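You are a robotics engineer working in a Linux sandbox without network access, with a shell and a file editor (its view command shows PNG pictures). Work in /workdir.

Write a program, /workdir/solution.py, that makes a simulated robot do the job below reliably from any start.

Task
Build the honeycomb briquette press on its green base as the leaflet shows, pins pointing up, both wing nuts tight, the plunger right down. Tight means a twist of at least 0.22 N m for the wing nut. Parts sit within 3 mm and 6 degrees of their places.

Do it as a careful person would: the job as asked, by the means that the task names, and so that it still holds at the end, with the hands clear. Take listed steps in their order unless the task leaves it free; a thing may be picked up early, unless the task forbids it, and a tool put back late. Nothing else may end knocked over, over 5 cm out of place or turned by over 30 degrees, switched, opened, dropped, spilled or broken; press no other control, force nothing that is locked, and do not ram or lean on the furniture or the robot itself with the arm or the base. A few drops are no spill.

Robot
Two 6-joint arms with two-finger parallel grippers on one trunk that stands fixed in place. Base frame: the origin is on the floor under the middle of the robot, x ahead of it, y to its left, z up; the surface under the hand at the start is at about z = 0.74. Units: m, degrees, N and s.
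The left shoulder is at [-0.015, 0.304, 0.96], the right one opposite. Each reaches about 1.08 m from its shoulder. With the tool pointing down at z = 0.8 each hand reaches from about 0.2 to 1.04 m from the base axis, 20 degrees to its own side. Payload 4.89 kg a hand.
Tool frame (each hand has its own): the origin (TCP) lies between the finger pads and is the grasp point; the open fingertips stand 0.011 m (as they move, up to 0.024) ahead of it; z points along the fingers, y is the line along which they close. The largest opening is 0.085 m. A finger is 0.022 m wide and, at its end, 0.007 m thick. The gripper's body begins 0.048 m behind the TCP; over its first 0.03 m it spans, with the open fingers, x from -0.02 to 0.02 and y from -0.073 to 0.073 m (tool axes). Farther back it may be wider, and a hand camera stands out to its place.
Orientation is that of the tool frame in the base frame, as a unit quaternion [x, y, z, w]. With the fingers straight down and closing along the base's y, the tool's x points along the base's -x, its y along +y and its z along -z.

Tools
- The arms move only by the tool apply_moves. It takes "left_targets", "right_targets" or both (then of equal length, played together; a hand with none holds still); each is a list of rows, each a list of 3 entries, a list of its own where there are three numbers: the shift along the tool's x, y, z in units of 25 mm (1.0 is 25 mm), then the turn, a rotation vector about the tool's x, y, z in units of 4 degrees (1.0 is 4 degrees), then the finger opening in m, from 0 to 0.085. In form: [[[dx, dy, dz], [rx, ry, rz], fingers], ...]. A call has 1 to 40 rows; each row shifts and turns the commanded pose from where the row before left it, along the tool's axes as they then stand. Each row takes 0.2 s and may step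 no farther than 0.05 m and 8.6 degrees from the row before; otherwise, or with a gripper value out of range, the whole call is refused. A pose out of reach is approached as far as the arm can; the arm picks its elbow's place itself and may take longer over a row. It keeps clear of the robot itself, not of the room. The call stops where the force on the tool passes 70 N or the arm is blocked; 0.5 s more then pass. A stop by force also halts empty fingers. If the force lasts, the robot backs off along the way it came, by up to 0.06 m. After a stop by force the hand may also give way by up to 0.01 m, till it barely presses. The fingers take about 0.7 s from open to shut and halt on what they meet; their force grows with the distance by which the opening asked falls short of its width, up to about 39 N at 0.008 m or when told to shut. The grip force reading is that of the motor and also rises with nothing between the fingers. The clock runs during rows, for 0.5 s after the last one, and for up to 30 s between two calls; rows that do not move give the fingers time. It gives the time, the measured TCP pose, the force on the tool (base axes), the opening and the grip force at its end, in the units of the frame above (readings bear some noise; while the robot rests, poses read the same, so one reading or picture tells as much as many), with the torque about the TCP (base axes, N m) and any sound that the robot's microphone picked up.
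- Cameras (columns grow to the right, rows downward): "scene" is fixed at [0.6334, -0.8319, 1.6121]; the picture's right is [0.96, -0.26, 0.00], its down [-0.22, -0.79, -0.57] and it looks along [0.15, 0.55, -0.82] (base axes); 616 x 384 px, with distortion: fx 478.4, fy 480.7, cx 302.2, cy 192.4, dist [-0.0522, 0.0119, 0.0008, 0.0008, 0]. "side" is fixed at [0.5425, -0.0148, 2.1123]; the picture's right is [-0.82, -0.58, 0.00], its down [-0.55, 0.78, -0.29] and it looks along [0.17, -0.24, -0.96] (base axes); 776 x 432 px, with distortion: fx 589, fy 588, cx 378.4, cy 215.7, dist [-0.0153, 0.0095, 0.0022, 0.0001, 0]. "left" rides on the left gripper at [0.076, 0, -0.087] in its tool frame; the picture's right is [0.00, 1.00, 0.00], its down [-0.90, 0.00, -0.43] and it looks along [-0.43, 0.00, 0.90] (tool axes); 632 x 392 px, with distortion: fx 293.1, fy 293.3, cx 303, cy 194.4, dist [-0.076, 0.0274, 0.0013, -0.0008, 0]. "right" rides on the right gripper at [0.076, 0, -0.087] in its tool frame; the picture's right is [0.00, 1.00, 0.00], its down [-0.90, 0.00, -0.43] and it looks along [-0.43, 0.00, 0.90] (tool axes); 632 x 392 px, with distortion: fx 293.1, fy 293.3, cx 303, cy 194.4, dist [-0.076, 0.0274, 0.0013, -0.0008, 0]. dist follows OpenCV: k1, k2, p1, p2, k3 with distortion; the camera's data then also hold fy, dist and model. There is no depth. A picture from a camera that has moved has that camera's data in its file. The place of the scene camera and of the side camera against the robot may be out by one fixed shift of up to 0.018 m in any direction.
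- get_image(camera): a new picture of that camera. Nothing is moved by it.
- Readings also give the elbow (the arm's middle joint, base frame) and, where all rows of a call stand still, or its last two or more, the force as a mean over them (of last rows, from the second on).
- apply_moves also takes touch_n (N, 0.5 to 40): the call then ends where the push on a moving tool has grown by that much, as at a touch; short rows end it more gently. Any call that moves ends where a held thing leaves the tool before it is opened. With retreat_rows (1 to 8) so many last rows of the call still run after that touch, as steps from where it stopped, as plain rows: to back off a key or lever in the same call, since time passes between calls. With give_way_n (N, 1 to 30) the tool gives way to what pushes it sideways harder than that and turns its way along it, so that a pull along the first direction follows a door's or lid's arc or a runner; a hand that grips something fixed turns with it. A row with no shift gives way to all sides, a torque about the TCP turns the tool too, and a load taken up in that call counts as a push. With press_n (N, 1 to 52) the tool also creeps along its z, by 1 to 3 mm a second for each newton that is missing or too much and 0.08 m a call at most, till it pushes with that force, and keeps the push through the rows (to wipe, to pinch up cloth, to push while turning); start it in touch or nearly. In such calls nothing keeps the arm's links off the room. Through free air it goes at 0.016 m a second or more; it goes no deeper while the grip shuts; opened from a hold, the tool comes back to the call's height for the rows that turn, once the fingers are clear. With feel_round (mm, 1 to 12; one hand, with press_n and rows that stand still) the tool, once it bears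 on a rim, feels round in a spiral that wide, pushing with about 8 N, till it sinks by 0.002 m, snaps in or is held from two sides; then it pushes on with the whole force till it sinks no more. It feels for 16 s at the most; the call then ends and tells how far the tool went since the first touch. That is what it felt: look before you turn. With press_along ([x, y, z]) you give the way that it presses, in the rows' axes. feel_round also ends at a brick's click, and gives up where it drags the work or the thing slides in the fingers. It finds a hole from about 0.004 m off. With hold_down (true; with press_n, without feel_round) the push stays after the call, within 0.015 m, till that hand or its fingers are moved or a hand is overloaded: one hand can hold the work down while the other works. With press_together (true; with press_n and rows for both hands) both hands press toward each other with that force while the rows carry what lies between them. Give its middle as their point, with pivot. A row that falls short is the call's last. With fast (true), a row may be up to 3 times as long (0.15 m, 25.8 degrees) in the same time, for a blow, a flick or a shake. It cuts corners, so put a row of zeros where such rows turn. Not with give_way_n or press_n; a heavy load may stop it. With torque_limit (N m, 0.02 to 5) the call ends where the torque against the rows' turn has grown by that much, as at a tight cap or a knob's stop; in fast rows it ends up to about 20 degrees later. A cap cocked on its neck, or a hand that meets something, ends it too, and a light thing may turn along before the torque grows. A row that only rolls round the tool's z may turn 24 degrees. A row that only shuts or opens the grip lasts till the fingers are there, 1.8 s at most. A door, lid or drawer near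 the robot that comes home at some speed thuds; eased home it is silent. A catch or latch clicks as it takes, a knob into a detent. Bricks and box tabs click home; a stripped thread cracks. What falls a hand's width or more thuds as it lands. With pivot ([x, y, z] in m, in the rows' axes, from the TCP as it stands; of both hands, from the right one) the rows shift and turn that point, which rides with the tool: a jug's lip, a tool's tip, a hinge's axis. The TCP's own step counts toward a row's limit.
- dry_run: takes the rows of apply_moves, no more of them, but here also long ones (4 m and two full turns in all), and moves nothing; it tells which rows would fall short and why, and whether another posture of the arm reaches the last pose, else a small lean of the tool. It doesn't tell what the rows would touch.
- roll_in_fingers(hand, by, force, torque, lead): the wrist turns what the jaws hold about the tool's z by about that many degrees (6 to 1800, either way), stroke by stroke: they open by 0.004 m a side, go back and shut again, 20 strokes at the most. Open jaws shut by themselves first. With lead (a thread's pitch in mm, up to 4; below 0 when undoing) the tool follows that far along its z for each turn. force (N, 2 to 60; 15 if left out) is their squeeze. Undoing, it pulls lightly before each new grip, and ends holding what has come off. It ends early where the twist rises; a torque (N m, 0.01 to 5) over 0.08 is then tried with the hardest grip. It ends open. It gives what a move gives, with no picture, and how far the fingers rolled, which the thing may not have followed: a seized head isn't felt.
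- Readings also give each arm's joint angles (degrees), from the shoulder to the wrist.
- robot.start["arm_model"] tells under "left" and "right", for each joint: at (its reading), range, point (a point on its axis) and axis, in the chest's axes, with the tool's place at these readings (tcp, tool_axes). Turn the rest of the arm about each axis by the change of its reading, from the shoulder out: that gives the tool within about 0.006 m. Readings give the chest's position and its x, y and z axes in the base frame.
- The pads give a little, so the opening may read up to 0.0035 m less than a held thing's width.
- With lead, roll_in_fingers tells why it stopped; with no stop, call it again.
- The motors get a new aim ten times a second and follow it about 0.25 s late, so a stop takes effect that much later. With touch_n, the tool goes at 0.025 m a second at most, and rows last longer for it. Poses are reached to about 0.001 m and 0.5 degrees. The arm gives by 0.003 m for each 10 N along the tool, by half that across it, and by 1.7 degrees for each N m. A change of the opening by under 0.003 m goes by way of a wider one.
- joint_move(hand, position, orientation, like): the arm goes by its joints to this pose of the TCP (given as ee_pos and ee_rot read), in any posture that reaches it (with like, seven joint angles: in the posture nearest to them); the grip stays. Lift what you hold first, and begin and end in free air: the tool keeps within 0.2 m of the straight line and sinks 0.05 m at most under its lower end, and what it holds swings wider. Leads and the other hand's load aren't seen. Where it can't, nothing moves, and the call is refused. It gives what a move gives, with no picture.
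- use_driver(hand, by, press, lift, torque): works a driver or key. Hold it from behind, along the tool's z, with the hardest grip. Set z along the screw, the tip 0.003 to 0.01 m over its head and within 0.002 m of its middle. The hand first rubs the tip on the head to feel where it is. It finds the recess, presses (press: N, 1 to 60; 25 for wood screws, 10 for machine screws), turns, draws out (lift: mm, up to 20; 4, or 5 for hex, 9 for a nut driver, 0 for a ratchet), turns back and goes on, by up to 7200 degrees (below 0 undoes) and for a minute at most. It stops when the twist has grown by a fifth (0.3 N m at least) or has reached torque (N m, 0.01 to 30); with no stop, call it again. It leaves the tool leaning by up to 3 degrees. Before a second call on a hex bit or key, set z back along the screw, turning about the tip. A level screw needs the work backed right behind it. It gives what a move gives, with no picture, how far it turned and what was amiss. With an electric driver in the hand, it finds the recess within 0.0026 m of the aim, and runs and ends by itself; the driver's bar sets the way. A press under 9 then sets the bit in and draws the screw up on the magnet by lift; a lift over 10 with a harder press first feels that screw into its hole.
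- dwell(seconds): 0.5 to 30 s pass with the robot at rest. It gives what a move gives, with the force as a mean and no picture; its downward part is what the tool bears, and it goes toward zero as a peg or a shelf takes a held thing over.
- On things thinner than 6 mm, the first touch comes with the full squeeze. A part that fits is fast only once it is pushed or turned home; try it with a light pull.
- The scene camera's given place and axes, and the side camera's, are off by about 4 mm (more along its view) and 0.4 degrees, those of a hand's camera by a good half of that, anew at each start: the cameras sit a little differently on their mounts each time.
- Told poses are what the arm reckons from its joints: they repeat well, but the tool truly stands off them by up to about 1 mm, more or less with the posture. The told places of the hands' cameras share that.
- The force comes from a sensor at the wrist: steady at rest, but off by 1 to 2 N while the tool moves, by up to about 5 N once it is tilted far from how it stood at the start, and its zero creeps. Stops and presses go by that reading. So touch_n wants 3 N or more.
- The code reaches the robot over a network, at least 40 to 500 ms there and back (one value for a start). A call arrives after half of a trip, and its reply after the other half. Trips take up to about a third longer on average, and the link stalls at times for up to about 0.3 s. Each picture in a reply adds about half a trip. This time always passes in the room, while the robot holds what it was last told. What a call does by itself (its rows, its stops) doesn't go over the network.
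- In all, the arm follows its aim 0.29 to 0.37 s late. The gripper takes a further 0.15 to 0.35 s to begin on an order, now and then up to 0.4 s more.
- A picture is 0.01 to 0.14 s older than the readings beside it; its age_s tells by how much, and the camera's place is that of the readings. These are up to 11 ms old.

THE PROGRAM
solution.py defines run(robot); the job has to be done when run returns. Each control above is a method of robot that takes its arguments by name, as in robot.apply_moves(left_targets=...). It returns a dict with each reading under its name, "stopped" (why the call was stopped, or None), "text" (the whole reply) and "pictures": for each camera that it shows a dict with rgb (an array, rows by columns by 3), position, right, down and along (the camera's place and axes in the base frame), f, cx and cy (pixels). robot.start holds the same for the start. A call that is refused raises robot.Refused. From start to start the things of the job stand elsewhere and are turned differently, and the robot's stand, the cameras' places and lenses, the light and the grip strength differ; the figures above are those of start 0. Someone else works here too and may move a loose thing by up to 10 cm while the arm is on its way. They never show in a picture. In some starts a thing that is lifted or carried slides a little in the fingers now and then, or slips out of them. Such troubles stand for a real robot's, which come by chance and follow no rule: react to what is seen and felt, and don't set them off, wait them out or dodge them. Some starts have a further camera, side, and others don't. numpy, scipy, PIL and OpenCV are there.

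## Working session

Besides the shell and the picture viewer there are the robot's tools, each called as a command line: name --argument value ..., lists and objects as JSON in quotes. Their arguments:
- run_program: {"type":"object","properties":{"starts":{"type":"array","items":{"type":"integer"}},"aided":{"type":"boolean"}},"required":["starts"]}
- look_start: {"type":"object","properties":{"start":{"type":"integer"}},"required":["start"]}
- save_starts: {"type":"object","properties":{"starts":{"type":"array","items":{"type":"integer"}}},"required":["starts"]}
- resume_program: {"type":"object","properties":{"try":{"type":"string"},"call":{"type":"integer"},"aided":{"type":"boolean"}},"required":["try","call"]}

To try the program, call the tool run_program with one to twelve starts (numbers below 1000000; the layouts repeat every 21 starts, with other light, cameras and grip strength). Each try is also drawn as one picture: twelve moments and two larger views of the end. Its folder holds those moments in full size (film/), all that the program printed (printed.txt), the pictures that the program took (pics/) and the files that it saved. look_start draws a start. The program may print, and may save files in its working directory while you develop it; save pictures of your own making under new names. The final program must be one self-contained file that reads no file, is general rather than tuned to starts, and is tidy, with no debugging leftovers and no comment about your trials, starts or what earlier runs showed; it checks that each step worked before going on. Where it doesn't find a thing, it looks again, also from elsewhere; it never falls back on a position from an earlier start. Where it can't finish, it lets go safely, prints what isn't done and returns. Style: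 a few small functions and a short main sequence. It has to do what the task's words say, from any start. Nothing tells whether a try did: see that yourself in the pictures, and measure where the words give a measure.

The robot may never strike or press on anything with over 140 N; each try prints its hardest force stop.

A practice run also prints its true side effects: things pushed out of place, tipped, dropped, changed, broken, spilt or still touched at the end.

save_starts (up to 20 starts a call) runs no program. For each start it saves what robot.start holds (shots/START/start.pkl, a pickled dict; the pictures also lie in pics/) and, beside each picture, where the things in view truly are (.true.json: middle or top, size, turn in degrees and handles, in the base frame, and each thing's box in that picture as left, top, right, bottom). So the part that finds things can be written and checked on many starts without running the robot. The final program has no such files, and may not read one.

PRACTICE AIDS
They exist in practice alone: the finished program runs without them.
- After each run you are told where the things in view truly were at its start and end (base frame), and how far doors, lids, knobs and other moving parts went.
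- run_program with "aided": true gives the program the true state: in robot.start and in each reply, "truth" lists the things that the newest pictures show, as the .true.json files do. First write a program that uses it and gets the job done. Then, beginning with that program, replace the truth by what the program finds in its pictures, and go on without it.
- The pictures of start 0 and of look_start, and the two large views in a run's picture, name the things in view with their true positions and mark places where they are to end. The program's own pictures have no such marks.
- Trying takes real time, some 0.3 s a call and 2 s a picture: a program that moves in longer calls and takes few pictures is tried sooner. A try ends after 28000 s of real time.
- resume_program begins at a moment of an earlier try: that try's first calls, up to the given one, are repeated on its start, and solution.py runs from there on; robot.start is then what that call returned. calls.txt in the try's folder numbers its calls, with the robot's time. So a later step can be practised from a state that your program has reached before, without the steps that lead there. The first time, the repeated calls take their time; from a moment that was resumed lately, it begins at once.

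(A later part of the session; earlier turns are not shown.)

```bash
cd /workdir && cat src/f_grip.py
```

```text
# ---------------------------------------------------------------- gripping and placing

@dataclass
class Way:
    """How a part is held and set down."""
    tips: np.ndarray            # where the fingertips go on the part
    width: float                # of the part between them
    opening: float              # on the way to it
    release: float              # on letting go
    entry: float = 0.006        # height over its seat from which it may meet something
    slack: float = 0.005        # a touch this near to its seat means that it is in
    turns: tuple = (0, 180)     # about the part's axis, for other grasps of the same kind
    play: tuple = (0.002, 0.001, 0.001, 1, 3, 1)    # how the part may slide in the fingers
    leeway: float = 0.0025      # by which the width may be off

    @cached_property
    def grasp(self):
        return self.tips @ pose(z=fingertip(self.width)) @ DOWN

    def around(self, place):
        return [place @ pose(yaw=turn) for turn in self.turns]


def slanted(height, lean, bite):
    """Fingertips that lean from a part's axis and pass it by bite, with the camera on either side."""
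    tips = pose(z=height, yaw=90) @ twist([0.011 * abs(np.cos(np.radians(lean))) - bite, 0, 0, 0, lean, 0])
    return [tips, tips @ pose(yaw=180)]


ROUND = range(0, 360, 15)
NUT_PLAY = (0.002, 0.0003, 0.0003, 0, 1, 0)
BY_EAR = Way(pose(0.066, 0, 0.001), 0.032, 0.046, 0.042, entry=0.026)
BY_SHANK = Way(pose(z=0.061), 0.012, 0.026, 0.016, entry=0.02, slack=0.013, turns=ROUND,
               play=(0.0005, 0.001, 0.0005, 1, 0.2, 0))
BY_WALL = Way(pose(0, 0.0462, 0.05), 0.004, 0.02, 0.008, entry=0.066)
BY_WINGS = Way(pose(z=0.0165), 0.0045, 0.014, 0.009, entry=0.016, slack=0.0115, play=NUT_PLAY)
BY_RIM = Way(twist([0, 0.0515, 0.018, -28, 0, 0]), 0.005, 0.02, 0.012, entry=0.012, turns=ROUND)
BY_HANDLE = Way(pose(z=0.117, yaw=90), 0.022, 0.04, 0.036, entry=0.09)
SPARE_WAYS = {
    PIN.name: [Way(tips, 0.012, 0.024, 0.015, 0.012, 0.012, ROUND, play=())
               for lean, height in [(45, 0.052), (45, 0.068), (60, 0.068), (120, 0.018), (135, 0.018),
                                    *product([90], np.linspace(0.008, 0.07, 5))]
               for tips in slanted(height, lean, 0.005)]
    + [replace(BY_SHANK, tips=pose(z=0.068), opening=0.02)],
    NUT.name: [BY_WINGS, Way(pose(0.021, 0, 0.016), 0.004, 0.009, 0.012, play=NUT_PLAY),
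               Way(pose(0, -0.007, 0.0155, -90), 0.037, 0.045, 0.045)]}


def best_grasp(bench, thing, place, ways):
    """Of all these grasps on the thing at place, the easiest: its margin, its way and the place turned for it."""
    def ease(way, turned):
        tool = turned @ way.grasp
        score = bench.ease(tool, way.opening, points)
        balks = sum(apart(tool, balk) < 0.03 and tool[:3, 0] @ balk[:3, 0] > 0.8 for balk in thing.balks)
        return score - 0.006 * (balks + (score > -1 and hidden(tool, points)))
    points = bench.points(thing)
    _, way, place = best_of((ease(way, turned), way, turned) for way in ways for turned in way.around(place))
    return bench.margin(place @ way.grasp, way.opening, points), way, place


def take(bench, thing, way):
    """Looks at the thing from close by, goes to it by touch and grips it. If it cannot be made out from there,
    the hand goes on only when a new survey has shown it in the same place."""
    hand, part = bench.hand, thing.part
    thing.place = best_grasp(bench, thing, thing.place, [way])[2]
    log('take', part.name, untwist(thing.place), 'margin %.4f' % bench.margin(thing.place @ way.grasp, way.opening, bench.points(thing)), 'lean %.0f' % lean_of(thing.place @ way.grasp), 'way', untwist(way.tips))
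    hand.opening, near = way.opening, thing.place @ way.grasp @ pose(z=-APPROACH)
    hand.travel(raised(near, 0.012))
    hand.settle(near)
    if not thing.fallen:
        views = [hand.look()]
        place = fit(views, part, search(views, part, thing.place, 0.003, 3))
        log('relook', part.name, agreement(views, part, place), mm(inverse(thing.place) @ place))
        if agreement(views, part, place)[0] > 0.2:
            thing.place = place
        elif not thing.failures([thing.place])[0]:
            raise Trouble("it is no longer there")
    goal = thing.place @ way.grasp
    if not hand.move(goal, step=0.004, touch_n=8) and np.linalg.norm((goal - hand.tool)[:3, 3]) > 0.004:
        thing.balks.append(goal)
        raise Trouble("the hand met something")
    hand.fingers(0)
    if abs(hand.width - way.width) > way.leeway:
        raise Trouble("the fingers did not close on it properly")
    hand.held, thing.grip = hand.width, inverse(hand.tool) @ thing.place


def measure_grip(hand, thing, way):
    """Sees how the thing sits in the fingers now: it may have slid."""
    views, part = [hand.look()], replace(thing.part, sunk=0)
    places = [fit(views, part, raised(hand.tool @ thing.grip, -slide), way.play, hand.tool)
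              for slide in (0, 0.004, 0.008, 0.012)]
    scores = np.array([agreement(views, part, place)[0] for place in places]) - [0, 0.12, 0.12, 0.12]
    log('in hand', part.name, np.round(scores, 2), mm(inverse(hand.tool) @ places[np.argmax(scores)] @ inverse(thing.grip)), 'w', hand.width, 'grip', untwist(thing.grip).round(5).tolist())
    thing.grip = inverse(hand.tool) @ places[scores.argmax()]


def lower(hand, thing, way, seat):
    """Lowers the held thing by touch, feeling round where it bears on a rim; tells whether it went in."""
    goal = seat @ inverse(thing.grip)
    free = all(hand.move(raised(goal, way.entry + gap), step=0.002, touch_n=6) for gap in (0.012, 0.008, 0.004))
    for _ in range(3):
        left = hand.aim[2, 3] - goal[2, 3] + 0.008
        if free:
            hand.move(raised(hand.aim, -left), step=max(left / 35, 0.001), touch_n=6)
        log('lowered', mm(inverse(seat) @ hand.tool @ thing.grip), hand.force, hand.torque)
        if (hand.tool @ thing.grip)[2, 3] - seat[2, 3] < way.slack:
            return True
        hand.follow([hand.aim] * 3, press_n=8, feel_round=3, press_along=list(-hand.tool[2, :3]))
        log('felt', mm(inverse(seat) @ hand.tool @ thing.grip), hand.force)
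        free = hand.move(raised(pose(*(hand.tool @ thing.grip - seat)[:3, 3]) @ goal, 0.003))
    return False


def set_down(bench, thing, way, seats):
    """Carries the held thing to the easiest of the seats and lowers it there."""
    hand = bench.hand
    seat = bench.easiest(thing, seats, inverse(thing.grip), way.release)
    log('easiest', thing.part.name, untwist(seat), 'margin %.4f' % bench.margin(seat @ inverse(thing.grip), way.release, bench.points(thing)))
    hand.rise(0.015, step=0.005)
    for _ in range(3):
        hand.go(*bench.route(thing, raised(seat, way.entry + 0.016) @ inverse(thing.grip)))
        if way.play:
            measure_grip(hand, thing, way)
        if lower(hand, thing, way, seat):
            thing.place, thing.grip = seat, None
            return
    raise Trouble("it does not go in")


def let_go(hand, way):
    hand.fingers(way.release)
    hand.move(hand.aim @ pose(z=-0.05), step=0.01)


def check(hand, thing):
    """Sees whether the thing stands where it was put, by its upper part."""
    views, part = [hand.look()], replace(thing.part, sunk=max(thing.part.surface[:, 2].max() - 0.05, -1e-3))
    place = fit(views, part, thing.place, ANY_WAY)
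    log('placed', part.name, agreement(views, part, place), mm(inverse(thing.place) @ place))
    shift = np.linalg.norm(apply(place, part.middle) - apply(thing.place, part.middle))
    thing.lost = agreement(views, part, place)[0] < 0.2 or shift > 0.004


def back_off(bench, thing, way):
    """Puts back what is still held, or at least sets it on something, and takes the hand away."""
    hand = bench.hand
    with suppress(Trouble):
        if thing.grip is not None and hand.held:
            set_down(bench, thing, way, [thing.place])
    with suppress(Trouble):
        if thing.grip is not None and hand.held:
            hand.rise(-0.15, step=0.004, touch_n=6)
    if thing.grip is None:
        thing.give_up_place()
    else:
        thing.place, thing.grip, thing.lost = hand.tool @ thing.grip, None, True
        log('LOST', thing.part.name, untwist(thing.place))
        hand.clear = max(hand.clear, apply(thing.place, thing.part.surface)[:, 2].max())
    let_go(hand, way)


def bring(bench, thing, way, seats, finish=None):
    """One attempt to bring the thing to one of the seats."""
    try:
        take(bench, thing, way)
        if not finish or apart(thing.place, seats[0]) > 0.004:
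            set_down(bench, thing, way, seats)
        thing.grip = None
        if finish:
            finish(bench, thing, seats[0])
    except Trouble as trouble:
        log('TROUBLE', thing.part.name, trouble)
        print(f"{thing.part.name}: {trouble}")
        back_off(bench, thing, way)
        return False
    let_go(bench.hand, way)
    check(bench.hand, thing)
    return not thing.lost


# ---------------------------------------------------------------- what has fallen or is hemmed in

def standing_ways(thing):
    """Grasps to stand the thing up with. A fallen nut need only come so near upright that it drops onto its foot."""
    if thing.part is NUT and thing.fallen:
        tilt = tilt_of(thing.place)
        tips = slanted(0.012, min(tilt, 92), np.interp(tilt, (95, 118), (0.007, 0.002)))[0]
        return [Way(tips, 0.0365, 0.048, 0.05, 0.012, 0.012, play=(), leeway=0.025)]
    return [way for way in SPARE_WAYS[thing.part.name] if lean_of(way.grasp) < 62]


def tipped(way, angle):
    """The held part's stance when it is tipped by this angle so that the hand leans less."""
    return min((twist([0, 0, 0, sign * angle, 0, 0]) for sign in (1, -1)), key=lambda at: lean_of(at @ way.grasp))


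def free_seat(bench, thing, way, stance, next_ways):
    """The nearest place on the table where the thing can be set down in this stance, and then be gripped
    again in one of the next ways, even with the barrel on the base."""
    def room_at(seat):
        least = min(0.006, gaps.query(apply(seat, body)[:, :2])[0].min() - 0.008)
        for ways in ([replace(way, turns=(0,))], next_ways):
            if least > best[0]:
                least = min(least, max(bench.margin(place @ way.grasp, way.opening, points)
                                       for way in ways for place in way.around(seat)))
        return least
    body, best = thing.part.surface, (-1, None)
    points = np.vstack([bench.points(thing), apply(raised(bench.base, 0.006), BARREL.solid)])
    gaps = cKDTree(points[:, :2])
    stance = pose(*-apply(stance, body)[:, :2].mean(0), -apply(stance, body)[:, 2].min()) @ stance
    spots = [bench.table @ pose(*spot) for spot in square_grid(0.16, 0.02).reshape(-1, 2) if np.hypot(*spot) < 0.165]
    for spot, yaw in product(sorted(spots, key=lambda spot: apart(spot, thing.place)), ROUND[::2]):
        seat = spot @ pose(yaw=yaw) @ stance
        best = best_of([best, (room_at(seat), seat)])
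        if best[0] >= 0.006:
            break
    log('free seat', best[0], untwist(best[1]))
    if best[0] < -0.002:
        raise Trouble("there is no room to set it down")
    return best[1]


def look_down(bench, end):
    """A picture from right above the end of a lying pin, as near as there is room."""
    points = bench.points(None)
    for height, turn in product(np.arange(0.04, 0.2, 0.015), (0, -90, 90)):
        tool = within_reach(pose(*end[:3, 3], heading(end[:3, 2]) + turn) @ pose(0.066, 0, height) @ DOWN)
        if bench.margin(tool, 0.06, points) > -1e-4 and room(tool, 0.06, points) > 0.008:
            break
    bench.hand.opening = 0.06
    bench.hand.travel(tool)
    return bench.hand.look()


def sight_pin(bench, pin):
    """Looks down on both ends of a lying pin to correct its pose; tells whether it is plain which is the tip."""
    scores, lead = [], 0
    for end in (END_FOR_END, np.eye(4)):
        score, place, better = match_pin(look_down(bench, pin.place @ end), pin.place, 6)
        log('sight %.2f %+.3f' % (score, better), mm(inverse(pin.place) @ place))
        scores, lead = scores + [score], lead + better
        if score > 0.25:
            pin.place = place
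    if max(scores) < 0.13:
        pin.give_up_place()
    if lead < 0:
        pin.place = pin.place @ END_FOR_END
    return abs(lead) > 0.05 and min(scores) > 0.25


def shove(bench, thing):
    """Pushes a thing that no grasp fits toward the open with shut fingers."""
    hand, points, body = bench.hand, bench.points(thing), apply(thing.place, thing.part.surface)
    foot = body[:, 2].min()
    gaps = cKDTree(points[points[:, 2] > foot + 0.004, :2])
    options = []
    for bearing in heading(thing.place[:3, 2]) + np.array(ROUND):
        frame = pose(*body[:, :2].mean(0), foot + 0.002 + fingertip(0), bearing)
        rear = apply(inverse(frame), body)[:, 0].min()
        ahead = [gaps.query((body + step * frame[:3, 0])[:, :2])[0] for step in (0.015, 0.03, 0.05)]
        gain = ahead[-1].clip(0, 0.02).mean() - max(apart(frame @ pose(0.03), bench.base) - 0.15, 0) / 3
        for side, yaw in product((-0.007, 0, 0.007), (-90, 90)):
            path = [frame @ pose(rear + step, side, 0, yaw) @ DOWN for step in (-0.02, 0, 0.02, 0.042)]
            margin = min([bench.margin(tool, 0, points) for tool in path] + [np.min(ahead)])
            options.append((10 * min(margin, 0.001) + gain - abs(side) / 10, margin, path))
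    _, margin, path = best_of(options)
    log('shove', thing.part.name, margin, untwist(path[0]), untwist(path[-1]))
    thing.give_up_place()
    if margin < -0.005:
        return
    hand.opening = 0
    hand.travel(raised(path[0], 0.03))
    if hand.move(path[0], step=0.004, touch_n=6):
        hand.move(path[-1], step=0.004, touch_n=6)
    hand.go(raised(hand.aim, 0.05))


def rough_ways(thing):
    """Grasps from above on whatever of the thing comes between the fingers."""
    body, middle = apply(thing.place, thing.part.surface), apply(thing.place, thing.part.middle)
    for yaw, side, depth in product(ROUND, (-0.007, 0, 0.007), (0.004, 0.007)):
        tips = pose(*middle, yaw) @ pose(side, 0, -depth)
        x, y, _ = apply(inverse(tips), body).T
        low, high = np.percentile(y[abs(x) < 0.013], (0, 100))
        yield Way(inverse(thing.place) @ tips @ pose(0, (low + high) / 2), high - low, high - low + 0.006,
                  high - low + 0.01, entry=0.012, slack=0.02, turns=(0,), play=(), leeway=high - low - 0.002)


def fitting_way(bench, thing, ways):
    """The easiest of the ways, if there is room for it."""
    margin, way, _ = best_grasp(bench, thing, thing.place, ways)
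    log('fitting', thing.part.name, '%.4f %.4f' % (margin, way.width))
    if margin < -0.0015:
        raise Trouble("there is no room for the hand")
    return way


def stand_up(bench, thing):
    """Stands the thing where its usual grasp fits."""
    way, lying = fitting_way(bench, thing, standing_ways(thing)), thing.fallen
    short = max(lean_of(way.grasp) - 52, 0) * (thing.part is NUT)
    next_way = BY_SHANK if thing.part is PIN else way if lying else BY_WINGS
    if bring(bench, thing, way, [free_seat(bench, thing, way, tipped(way, short), [next_way])]):
        if thing.doubtful and match_pin(bench.hand.look(), thing.place)[2] < -0.01:
            thing.place = thing.place @ END_FOR_END
        thing.lost = lying and thing.part is NUT


def lay_out(bench, thing):
    """Lays the thing in the open, where it can be stood up."""
    way = fitting_way(bench, thing, SPARE_WAYS[PIN.name] if thing.part is PIN else rough_ways(thing))
    stance = tipped(way, 90) if thing.part is PIN else thing.place
    next_ways = [replace(standing, turns=(0, 180)) for standing in standing_ways(thing)]
    bring(bench, thing, way, [free_seat(bench, thing, way, stance, next_ways)])
    thing.lost |= thing.part is NUT


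def fetch_out(bench, thing):
    """One step toward having a pin or nut stand free: the first remedy for which there is room,
    and a rougher one where the finer ones have failed."""
    thing.doubtful = thing.part is PIN and 50 < tilt_of(thing.place) < 130 and not sight_pin(bench, thing)
    if thing.lost:
        return
    if thing.fallen:
        thing.place = thing.place @ pose(yaw=heading(thing.place[2]) + 90)     # so that the fingers close level
    for remedy in (stand_up, lay_out, shove)[max(thing.failures([thing.place])[0] % 4 - 1, 0):]:
        with suppress(Trouble):
            return remedy(bench, thing)


# ---------------------------------------------------------------- fitting a part

def seated(thing, seats):
    offs = [inverse(seat) @ thing.place for seat in seats]
    return any(np.linalg.norm(off[:3, 3]) < 0.003 and tilt_of(off) < 6
               and (not thing.part.period or abs(wrap(yaw_of(off), thing.part.period)) < 6) for off in offs)


def install(bench, thing, way, seats, finish=None, others=()):
    """Brings the thing to one of the seats, starting over where that goes wrong. It may stay in one of the others."""
    for _ in range(30):
        bench.locate(thing, [seats[0], *others])
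        if seated(thing, [*seats, *others]) and not finish:
            return
        there = apart(thing.place, seats[0]) < 0.004
        hemmed_in = best_grasp(bench, thing, thing.place, [way])[0] < -0.002 or thing.failures([thing.place])[0] > 1
        if (thing.fallen or hemmed_in and not there) and thing.part.name in SPARE_WAYS:
            with suppress(Trouble):
                fetch_out(bench, thing)
        elif thing.fallen:
            raise Trouble(f"the {thing.part.name} has fallen over")
        elif bring(bench, thing, way, seats, finish):
            return
    raise Trouble(f"the {thing.part.name} could not be set in place")


def press_down(bench, thing, spot):
    """Presses on a spot of a part with shut fingers, stirring if it hangs; tells whether it is right down."""
    hand, points = bench.hand, bench.points(thing)
    goal = max((spot @ pose(z=fingertip(0), yaw=yaw) @ DOWN for yaw in (-90, 90)),
               key=lambda tool: bench.ease(tool, 0, points))
    hand.opening = 0
    hand.travel(raised(goal, 0.014))
    hand.move(raised(goal, -0.004), step=0.001, touch_n=5)
    for radius in (0.001, 0.002, 0.003, 0):
        height = (hand.tool - goal)[2, 3]
        log('press', thing.part.name, '%.1f' % (1e3 * height), hand.force)
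        if height < 0.0012 or not radius:
            break
        hand.follow([hand.aim @ pose(*polar(radius, angle)) for angle in range(0, 720, 45)] + [hand.aim], press_n=8)
    hand.go(raised(goal, 0.03))
    return abs(height) < 0.0018


def install_flush(bench, thing, way, height, spot):
    """Sets a part on the base at this height and makes sure by touch that it is down at both ends."""
    seats = way.around(raised(bench.base, height))
    for _ in range(4):
        install(bench, thing, way, seats)
        if all([press_down(bench, thing, seat @ spot) for seat in seats]):
            return
        bring(bench, thing, way, seats)
    raise Trouble(f"the {thing.part.name} does not go right down")
```

```bash
cd /workdir && cat src/g_job.py
```

```text
# ---------------------------------------------------------------- the wing nuts

PITCH = 0.00125
TIGHT = 0.45                    # N m, as read while turning
NUT_SEAT = 0.011                # on the barrel's ear, over the base


def half_turn(hand, axis):
    """Turns the nut on, to half a turn past axis; tells whether it came tight on the way."""
    idle, start = hand.torque[2], wrap(yaw_of(inverse(axis) @ hand.aim) - 75) + 75
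    helix = [axis @ pose(z=PITCH * angle / 360, yaw=angle) for angle in np.linspace(start, 180, 14)[1:]]
    if hand.follow(helix, loaded=True, torque_limit=0.25) and hand.torque[2] - idle < 0.2:
        return False
    for _ in range(12):
        hand.follow([hand.aim @ pose(yaw=turn) for turn in (1.5, 3)], loaded=True)
        if hand.torque[2] - idle > TIGHT:
            return True
    raise Trouble("the nut neither runs freely nor comes tight")


def regrip(hand, axis):
    """Opens, rises over the wings, turns back and grips the nut again."""
    hand.opening, hand.held = BY_WINGS.release, 0.0
    up = raised(axis, 0.013)
    back = [up @ pose(yaw=angle) for angle in [180, *range(180, -1, -20), 0]]
    hand.follow([hand.aim] * 4 + back + [raised(axis, 0.006), axis])
    hand.fingers(0)
    if abs(hand.width - BY_WINGS.width) > 0.002 or hand.tool[2, 3] - axis[2, 3] > 0.003:
        raise Trouble("the fingers missed the wings")


def screw_down(bench, nut, seat):
    """Screws the held nut down its stud till it is tight. The fingertips stay above the stud."""
    hand, home = bench.hand, seat @ BY_WINGS.grasp
    axis = pose(*(hand.aim - home)[:3, 3]) @ home
    for _ in range(24):
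        start = hand.tool
        if half_turn(hand, axis):
            log('tight', _, 'dz %.1f' % (1e3 * (hand.tool - home)[2, 3]))
            nut.place = pose(*seat[:3, 3], heading(-hand.tool[:3, 0]))
            if (hand.tool - home)[2, 3] > 0.003:
                raise Trouble("the nut binds before it is down")
            return
        if inverse(axis)[0] @ start[:, 0] > 0.9:
            axis[:2, 3] = (start[:2, 3] + hand.tool[:2, 3]) / 2
        axis[2, 3] = max(axis[2, 3] - 0.7 * PITCH, home[2, 3] + 0.0008)
        regrip(hand, axis)
    raise Trouble("the nut does not come tight")


def stud_seat(bench, side):
    """A nut's seat, turned so that the wrist has half a turn ahead of it."""
    spot = apply(bench.base, [side * STUD, 0, NUT_SEAT])
    return pose(*spot, heading(spot - SHOULDER) + 40)


# ---------------------------------------------------------------- the job

def room_for(way, place, points):
    """The gap that the best of these grasps leaves to the points."""
    return max(room(turned @ way.grasp, way.opening, points) for turned in way.around(place))


def clear_nuts(bench):
    """Moves a nut outward if the base, or later the barrel, would keep the hand from it."""
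    press = apply(bench.base, np.vstack([BASE.solid, BARREL.solid + [0, 0, 0.006]]))
    for nut in bench.nuts:
        for _ in range(6):
            bench.locate(nut)
            if room_for(BY_WINGS, pose(*nut.place[:2, 3], bench.table[2, 3], yaw_of(nut.place)), press) > 0.004:
                break
            with suppress(Trouble):
                fetch_out(bench, nut)


def clear_plunger(bench, spot):
    """Moves the plunger to spot if the hand would meet it at the nuts."""
    bench.locate(bench.plunger)
    points = apply(bench.plunger.place, PLUNGER.solid)
    places = [stud_seat(bench, side) @ pose(yaw=yaw) for side in (-1, 1) for yaw in ROUND]
    gap = min([room(place @ BY_WINGS.grasp, BY_WINGS.opening, points) for place in places]
              + [room_for(BY_WINGS, nut.place, points) for nut in bench.nuts])
    log('plunger gap', gap)
    if gap < 0.008:
        bearing = heading(spot[:3, 3] - bench.base[:3, 3])
        install(bench, bench.plunger, BY_HANDLE, BY_HANDLE.around(pose(*spot[:3, 3], bearing)))


def pin_seats(bench):
    """For each hole, from the far side toward the rack, the seats at which the camera has a free view."""
    rack = pose(*np.mean([pin.place[:3, 3] for pin in bench.pins], axis=0))
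    holes = sorted((bench.base @ pose(*hole[:2], -0.014) for hole in HOLES), key=lambda hole: -apart(hole, rack))
    return [sorted((hole @ pose(yaw=yaw) for yaw in ROUND[::4]), key=lambda seat: apart(seat @ pose(-0.08), rack))[:2]
            for hole in holes]


def fit_plate(bench):
    clear_nuts(bench)
    install_flush(bench, bench.plate, BY_EAR, 0, pose(0.064, 0, 0.006))


def fit_pins(bench):
    bench.review()
    holes = pin_seats(bench)
    for _ in range(3):
        for pin in sorted(bench.pins, key=lambda pin: apart(pin.place, bench.base)):
            empty = [seats for seats in holes if not any(seated(other, seats) for other in bench.pins)]
            if not any(seated(pin, seats) for seats in holes):
                install(bench, pin, BY_SHANK, empty[0], others=[seats[0] for seats in empty[1:]])
        bench.review()
        if all(any(seated(pin, seats) for pin in bench.pins) for seats in holes):
            return
    raise Trouble("the pins do not stay in their holes")


def fit_barrel(bench):
    vacated = bench.barrel.place
    install_flush(bench, bench.barrel, BY_WALL, 0.006, pose(0.0465, 0, 0.07))
    clear_plunger(bench, vacated)


def fit_nuts(bench):
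    for nut, side in zip(sorted(bench.nuts, key=lambda nut: apart(nut.place, stud_seat(bench, 1))), (1, -1)):
        install(bench, nut, BY_WINGS, [stud_seat(bench, side)], screw_down)


def fit_collar(bench):
    install(bench, bench.collar, BY_RIM, BY_RIM.around(raised(bench.base, 0.066)))


def fit_plunger(bench):
    install_flush(bench, bench.plunger, BY_HANDLE, 0.006, pose(0, 0.02, 0.143))


def park_left_hand(robot):
    """Draws the idle hand up and back, out of the right arm's way."""
    step = Rotation.from_quat(robot.start["left_ee_rot"]).inv().apply([-0.4, 0.4, 1])
    robot.apply_moves(left_targets=[[list(step), [0, 0, 0], 0.085]] * 8, touch_n=15)


def run(robot):
    steps = {"lifting plate": fit_plate, "pins": fit_pins, "barrel": fit_barrel,
             "wing nuts": fit_nuts, "collar": fit_collar, "plunger": fit_plunger}
    hand = Hand(robot)
    try:
        park_left_hand(robot)
        bench = Bench(hand)
        for name in list(steps):
            steps[name](bench)
            del steps[name]
    except (Trouble, robot.Refused) as trouble:
        log('GIVE UP', trouble)
        print(f"Stopped: {trouble}. Not fitted: {', '.join(steps)}.")
    hand.rise(0.1)
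```

```bash
cd /workdir && grep -n "take plunger" runs/026_start37/log.txt | head -1; awk '/take plunger/{p=1} p' runs/026_start37/log.txt | sed -E 's/ +/ /g' | cut -c1-220 | tail -90; cat dev_tail.py
```

```text
477:take plunger [  0.8006  -0.5732   0.7401   0.       0.     161.1014] margin 0.0150 lean 0 way [ 0.     0.     0.117  0.     0.    90.   ]
easiest plunger [ 0.8159 -0.58 0.7401 0. 0. 161.3468] margin 0.0150
 #642 apply 5 t1981.1 [0.8525, -0.3398, 0.9658] F [0.9, -0.2, -5.7] T [0.01, 0.12, -0.01] w 0.0185 12.7 q6 40.6 
route plunger foot 0.877 11
 #643 apply 15 t1985.0 [0.8168, -0.5801, 0.9859] F [0.2, -0.6, -5.0] T [0.07, 0.03, 0.0] w 0.0185 12.1 q6 86.0 
 #644 picture
in hand plunger [0.22 0.1 0.09 0.06] [-0.0 0.2 -0.1 | -0.4 0.1 0.4] w 0.0185 grip [-0.00155, -0.00178, 0.14015, -127.35989, 126.08404, -0.28057]
 #645 apply 4 {'touch_n': 6} t1986.9 [0.8168, -0.5803, 0.9828] F [0.0, 0.0, -4.5] T [-0.02, -0.01, -0.01] w 0.0185 13.2 q6 85.5 
 #646 apply 4 {'touch_n': 6} t1988.5 [0.8159, -0.58, 0.9782] F [-0.6, 0.2, -5.2] T [-0.04, -0.09, -0.01] w 0.0185 12.9 q6 85.5 
 #647 apply 4 {'touch_n': 6} t1990.1 [0.8169, -0.58, 0.9748] F [0.1, 0.2, -4.5] T [-0.05, 0.02, -0.01] w 0.0185 12.7 q6 85.5 
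 #648 apply 36 {'touch_n': 6} t1998.1 [0.8167, -0.579, 0.8727] F [-0.5, -0.4, -4.2] T [0.04, -0.08, -0.01] w 0.0185 12.7 q6 85.6 
lowered [-0.5 -1.2 -7.5 | 0.0 0.2 0.1] [-0.5 -0.4 -4.2] [ 0.04 -0.08 -0.01]
 #649 apply 2 t1999.7 [0.8166, -0.579, 0.8728] F [-0.5, -0.2, -1.2] T [0.02, -0.06, -0.02] w 0.0363 0.1 q6 85.6 
 #650 apply 6 t2001.7 [0.8167, -0.5795, 0.9224] F [0.5, -0.3, -1.9] T [0.03, 0.06, -0.02] w 0.0363 0.0 q6 85.6 
 #651 apply 15 t2005.5 [0.8768, -0.3664, 1.0121] F [-0.3, 0.0, -1.3] T [-0.02, -0.06, -0.01] w 0.0851 0.1 q6 39.2 
 #652 picture
 #653 apply 17 t2010.0 [0.8202, -0.3676, 1.0121] F [-0.3, -0.2, -1.4] T [-0.01, -0.04, -0.01] w 0.0851 0.0 q6 128.6 
 #654 picture
 #655 apply 9 t2012.8 [0.8491, -0.3392, 0.9249] F [-0.7, -0.4, -1.5] T [0.03, -0.08, -0.02] w 0.0851 0.1 q6 131.4 
 #656 picture
 #657 apply 17 t2017.3 [0.8491, -0.3387, 0.9253] F [0.2, -0.8, -0.9] T [0.07, 0.0, -0.02] w 0.0851 0.0 q6 41.1 
 #658 picture
 #659 apply 17 t2021.7 [0.8492, -0.339, 0.9253] F [0.4, -0.6, -1.3] T [0.07, 0.06, -0.03] w 0.0851 0.1 q6 -48.9 
 #660 picture
 #661 apply 17 t2026.2 [0.8493, -0.3395, 0.926] F [-1.0, 0.1, -1.5] T [-0.05, -0.13, -0.03] w 0.0851 0.1 q6 -138.8 
 #662 picture
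 #663 apply 9 t2029.0 [0.82, -0.3105, 1.0118] F [-0.3, -0.4, -1.4] T [0.04, -0.05, -0.04] w 0.0851 0.1 q6 -136.7 
 #664 picture
 #665 apply 17 t2033.5 [0.8767, -0.3106, 1.0119] F [-0.6, 1.0, -1.1] T [-0.18, -0.09, -0.04] w 0.0851 0.0 q6 -46.7 
 #666 picture
spot plunger [ 0.51 0.05 -0. ] 0.47 [ 0.8192 -0.5811 0.7406 -0.0765 -0.1931 162.5225] tilt 0 -> [ 0.8191 -0.5815 0.7401 0. 0. -17.464 ]
take plunger [ 0.8191 -0.5815 0.7401 0. 0. 162.536 ] margin 0.0150 lean 0 way [ 0. 0. 0.117 0. 0. 90. ]
 #667 apply 25 t2061.7 [0.8193, -0.5814, 0.9237] F [-0.2, 0.1, -1.9] T [-0.02, -0.02, -0.03] w 0.0396 0.0 q6 85.2 
 #668 apply 2 t2062.9 [0.8194, -0.5815, 0.9196] F [0.0, 0.0, -0.9] T [-0.03, 0.0, -0.03] w 0.0396 0.1 q6 85.2 
 #669 apply 2 t2064.1 [0.8192, -0.5817, 0.9147] F [0.3, 0.2, -1.3] T [-0.06, 0.04, -0.03] w 0.0396 0.1 q6 85.2 
 #670 apply 2 t2065.3 [0.8192, -0.5817, 0.9106] F [-0.1, -0.6, -1.2] T [0.07, 0.0, -0.02] w 0.0396 0.1 q6 85.2 
 #671 picture
relook plunger [0.6964] [-1.0 -0.3 0.0 | 0.0 0.0 -0.1]
 #672 apply 9 {'touch_n': 8} t2068.2 [0.8193, -0.5816, 0.8808] F [-0.2, 0.0, -1.7] T [-0.02, -0.02, -0.02] w 0.0396 0.0 q6 85.7 
 #673 apply 2 t2069.9 [0.8193, -0.5816, 0.8809] F [-0.6, 0.4, -0.6] T [0.0, -0.07, 0.0] w 0.0215 20.9 q6 85.7 
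easiest plunger [ 0.8486 -0.3391 0.7681 -0. -0. -135.1163] margin 0.0150
 #674 apply 5 t2071.7 [0.8196, -0.582, 0.8955] F [-0.3, -0.8, -6.1] T [0.08, -0.05, -0.03] w 0.0215 20.9 q6 85.7 
route plunger foot 0.877 12
 #675 apply 18 t2076.2 [0.8491, -0.3398, 1.0144] F [-0.1, -0.6, -4.9] T [0.09, -0.01, -0.03] w 0.0215 20.5 q6 41.4 
 #676 picture
in hand plunger [0.74 0.56 0.39 0.24] [0.1 -0.6 0.0 | 0.0 -0.2 0.2] w 0.0215 grip [-6e-05, 0.00041, 0.14082, -126.89297, 127.34488, -0.05474]
 #677 apply 3 {'touch_n': 6} t2077.9 [0.8492, -0.3398, 1.0113] F [-0.1, 0.2, -5.2] T [-0.05, -0.01, -0.03] w 0.0215 20.9 q6 41.5 
 #678 apply 4 {'touch_n': 6} t2079.6 [0.8492, -0.3392, 1.0064] F [-0.7, -1.0, -4.7] T [0.12, -0.1, -0.02] w 0.0215 21.1 q6 40.9 
 #679 apply 3 {'touch_n': 6} t2081.0 [0.8494, -0.3395, 1.0032] F [-0.5, 0.1, -4.4] T [-0.03, -0.07, -0.03] w 0.0215 20.9 q6 40.9 
 #680 apply 36 {'touch_n': 6} t2083.7 [0.8494, -0.3389, 0.9816] F [0.2, 0.1, -3.8] T [0.0, 0.03, -0.03] w 0.0215 20.7 q6 40.9 stopped in row 10 (right hand): TOUCH
lowered [-1.1 -0.4 72.7 | -0.1 0.1 0.2] [ 0.2 0.1 -3.8] [ 0. 0.03 -0.03]
 #681 apply 3 {'press_n': 8, 'feel_round': 3, 'press_along': [np.float64(-0.008602365650553903), np.float64(-0.005101402885793594), np.float64(0.9999499862462178)]} t2098.4 [0.8481, -0.3404, 0.9767] F [0.5, -0.2, -3.0] T
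felt [0.4 -0.7 67.8 | -0.3 0.3 0.2] [ 0.5 -0.2 -3. ]
 #682 apply 2 t2099.6 [0.8476, -0.3392, 0.9792] F [-0.3, -0.6, -5.5] T [0.07, -0.03, -0.05] w 0.0215 20.0 q6 40.9 
 #683 apply 36 {'touch_n': 6} t2101.2 [0.8482, -0.3395, 0.9765] F [-0.6, -1.1, -3.4] T [0.14, -0.14, -0.03] w 0.0215 21.1 q6 40.9 stopped in row 5 (right hand): TOUCH
lowered [0.1 0.1 67.6 | 0.2 0.2 0.2] [-0.6 -1.1 -3.4] [ 0.14 -0.14 -0.03]
 #684 apply 3 {'press_n': 8, 'feel_round': 3, 'press_along': [np.float64(-0.002292667166145348), np.float64(-0.005545613773608119), np.float64(0.9999819947604751)]} t2118.6 [0.8481, -0.3389, 0.9745] F [1.7, -2.9, 2.4] T 
felt [0.2 -0.2 65.6 | 0.3 -0.0 -0.6] [ 1.7 -2.9 2.4]
 #685 apply 2 t2119.8 [0.8481, -0.3379, 0.9746] F [1.7, -2.1, -1.0] T [-0.09, -0.15, -0.04] w 0.0215 20.4 q6 41.4 
 #686 apply 36 {'touch_n': 6} t2121.2 [0.8484, -0.3379, 0.9745] F [0.6, -1.6, -2.7] T [-0.1, -0.14, -0.02] w 0.0215 21.0 q6 41.4 stopped in row 3 (right hand): TOUCH
lowered [0.0 -1.6 65.6 | -0.1 -0.3 -0.0] [ 0.6 -1.6 -2.7] [-0.1 -0.14 -0.02]
 #687 apply 3 {'press_n': 8, 'feel_round': 3, 'press_along': [np.float64(-0.007388425666974519), np.float64(0.0030738412308973077), np.float64(0.9999679808205115)]} t2138.6 [0.8466, -0.3363, 0.9724] F [1.1, -2.6, 3.8] T 
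felt [-0.2 -3.9 63.5 | -0.0 -0.2 -1.9] [ 1.1 -2.6 3.8]
 #688 apply 2 t2139.8 [0.8461, -0.3358, 0.9727] F [1.6, -1.9, 0.1] T [-0.06, 0.04, -0.1] w 0.0215 21.0 q6 41.4 
route plunger foot 0.877 3
 #689 apply 6 t2141.8 [0.8489, -0.3388, 1.0138] F [-0.7, -0.2, -4.8] T [0.02, -0.08, -0.03] w 0.0215 20.5 q6 41.0 
 #690 picture
in hand plunger [0.61 0.26 0.19 0.01] [0.3 -0.2 -0.9 | -0.2 -1.7 -0.3] w 0.0215 grip [-0.00035, -0.00027, 0.14084, -127.00256, 127.05197, -0.22549]
 #691 apply 4 {'touch_n': 6} t2143.8 [0.8491, -0.3393, 1.0094] F [-0.8, -0.8, -4.5] T [0.09, -0.11, -0.03] w 0.0215 21.1 q6 41.1 
 #692 apply 3 {'touch_n': 6} t2145.2 [0.8496, -0.3393, 1.0061] F [-0.5, -0.3, -5.0] T [0.03, -0.05, -0.03] w 0.0215 20.5 q6 41.1 
 #693 apply 4 {'touch_n': 6} t2146.8 [0.8487, -0.34, 1.0019] F [-0.5, -0.4, -5.5] T [0.04, -0.06, -0.03] w 0.0215 21.0 q6 41.0 
 #694 apply 36 {'touch_n': 6} t2150.2 [0.8492, -0.3396, 0.9717] F [-0.2, -0.8, -2.9] T [0.07, -0.05, -0.02] w 0.0215 20.4 q6 41.1 stopped in row 14 (right hand): TOUCH
lowered [-0.4 -0.3 63.7 | -0.1 0.2 -0.1] [-0.2 -0.8 -2.9] [ 0.07 -0.05 -0.02]
 #695 apply 3 {'press_n': 8, 'feel_round': 3, 'press_along': [np.float64(-0.03753226835271933), np.float64(-0.0015936717036290522), np.float64(0.999294145406046)]} t2167.6 [0.8491, -0.3405, 0.9697] F [1.9, -1.9, 2.8] T [
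felt [0.1 0.8 61.7 | 0.1 0.3 1.2] [ 1.9 -1.9 2.8]
 #696 apply 2 t2168.7 [0.8487, -0.3397, 0.968] F [-0.6, -1.0, -5.1] T [-0.18, -0.18, -0.03] w 0.0215 21.0 q6 41.4 
 #697 apply 36 {'touch_n': 6} t2176.7 [0.8497, -0.3408, 0.902] F [-1.2, 0.1, -3.8] T [-0.02, -0.11, -0.04] w 0.0215 20.6 q6 41.3 
lowered [1.0 1.0 -6.0 | -0.1 -0.2 -0.3] [-1.2 0.1 -3.8] [-0.02 -0.11 -0.04]
 #698 apply 2 t2178.3 [0.8497, -0.3408, 0.902] F [0.1, -0.9, -0.9] T [0.12, 0.05, -0.05] w 0.0359 0.0 q6 41.3 
 #699 apply 6 t2180.3 [0.8502, -0.3415, 0.9526] F [-0.9, -0.1, -1.7] T [0.0, -0.09, -0.06] w 0.0359 0.0 q6 41.2 
 #700 picture
placed plunger [0.5239] [0.0 -0.2 -0.6 | -0.2 -0.3 -0.8]
 #701 apply 28 t2187.0 [0.8342, -0.3252, 0.9481] F [0.0, -0.1, -0.9] T [-0.01, 0.02, -0.03] w 0.0 17.2 q6 -137.5 
 #702 apply 19 {'touch_n': 5} t2191.4 [0.8343, -0.3251, 0.9345] F [-0.3, -0.4, -0.2] T [0.07, 0.02, -0.03] w 0.0 16.2 q6 -137.5 stopped in row 19 (right hand): TOUCH
press plunger -0.3 [-0.3 -0.4 -0.2]
 #703 apply 3 t2192.8 [0.8344, -0.325, 0.9647] F [-0.1, 0.6, -0.6] T [-0.1, -0.01, -0.06] w 0.0 17.0 q6 -138.0 
 #704 apply 28 t2199.2 [0.8631, -0.3529, 0.9485] F [-0.8, 0.7, -0.6] T [-0.11, -0.09, -0.03] w 0.0 17.1 q6 40.2 
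 #705 apply 20 {'touch_n': 5} t2204.0 [0.8629, -0.3531, 0.9344] F [-1.5, -0.6, 4.2] T [0.08, -0.02, -0.03] w 0.0 11.7 q6 40.2 
press plunger -0.4 [-1.5 -0.6 4.2]
 #706 apply 3 t2205.4 [0.8629, -0.3531, 0.9619] F [-0.7, -0.3, -1.0] T [0.03, -0.08, -0.06] w 0.0 16.8 q6 40.2 
 #707 apply 5 t2207.2 [0.8635, -0.3532, 1.0624] F [-0.2, -0.2, -1.1] T [0.0, -0.02, -0.04] w 0.0 16.8 q6 40.2 


# ---- development wrapper
import pickle, traceback, os
np.set_printoptions(precision=4, suppress=True, linewidth=200)
_LOG = []
def log(*a):
    _LOG.append(' '.join(str(x) for x in a))
def mm(T):
    d = untwist(T); return '[%.1f %.1f %.1f | %.1f %.1f %.1f]' % (*(d[:3] * 1e3), *d[3:])
class _Spy:
    def __init__(s, r): s.Refused = r.Refused; s.r = r; s.start = r.start; s.n = 0; s.last = r.start
    def __getattr__(s, name):
        f = getattr(s.r, name)
        def g(**k):
            s.n += 1
            out = f(**k)
            if name == 'get_image':
                pic = out['pictures'][k['camera']]; L = s.last
                pickle.dump(dict(pic=pic, p=L['right_ee_pos'], q=L['right_ee_rot'], w=L['right_gripper_width'], mount=_H[0].mount if _H else None), open('p%03d.pkl' % s.n, 'wb'))
                log('  #%d picture' % s.n)
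            elif name == 'dry_run': log('  #%d dry' % s.n, out['text'][:200])
            else:
                s.last = out
                o = {a: b for a, b in k.items() if a != 'right_targets'}
                extra = [l for l in out['text'].split('\n') if not l.startswith(('left', 'right', 'chest', 'time'))]
                log('  #%d' % s.n, name[:5], len(k.get('right_targets', [])), o or '', 't%.1f' % out['time'], out['right_ee_pos'], 'F', out['right_force'], 'T', out['right_ft_torque'], 'w', out['right_gripper_width'], out['right_gripper_force'], 'q6', out['right_joint angles'][-1], ' '.join(extra).replace('the force on the tool changed by as much as was asked; the commanded pose now lies on the row\'s line, as far along as the tool got', 'TOUCH')[:400])
            return out
        return g
_H = []
_init = Hand.__init__
def _init2(self, robot): _init(self, robot); _H.append(self)
Hand.__init__ = _init2
_run = run
def run(robot):
    try: _run(_Spy(robot))
    except Exception:
        log(traceback.format_exc()); print(traceback.format_exc()[-600:])
    finally: open('log.txt', 'w').write('\n'.join(_LOG) + '\n')
```

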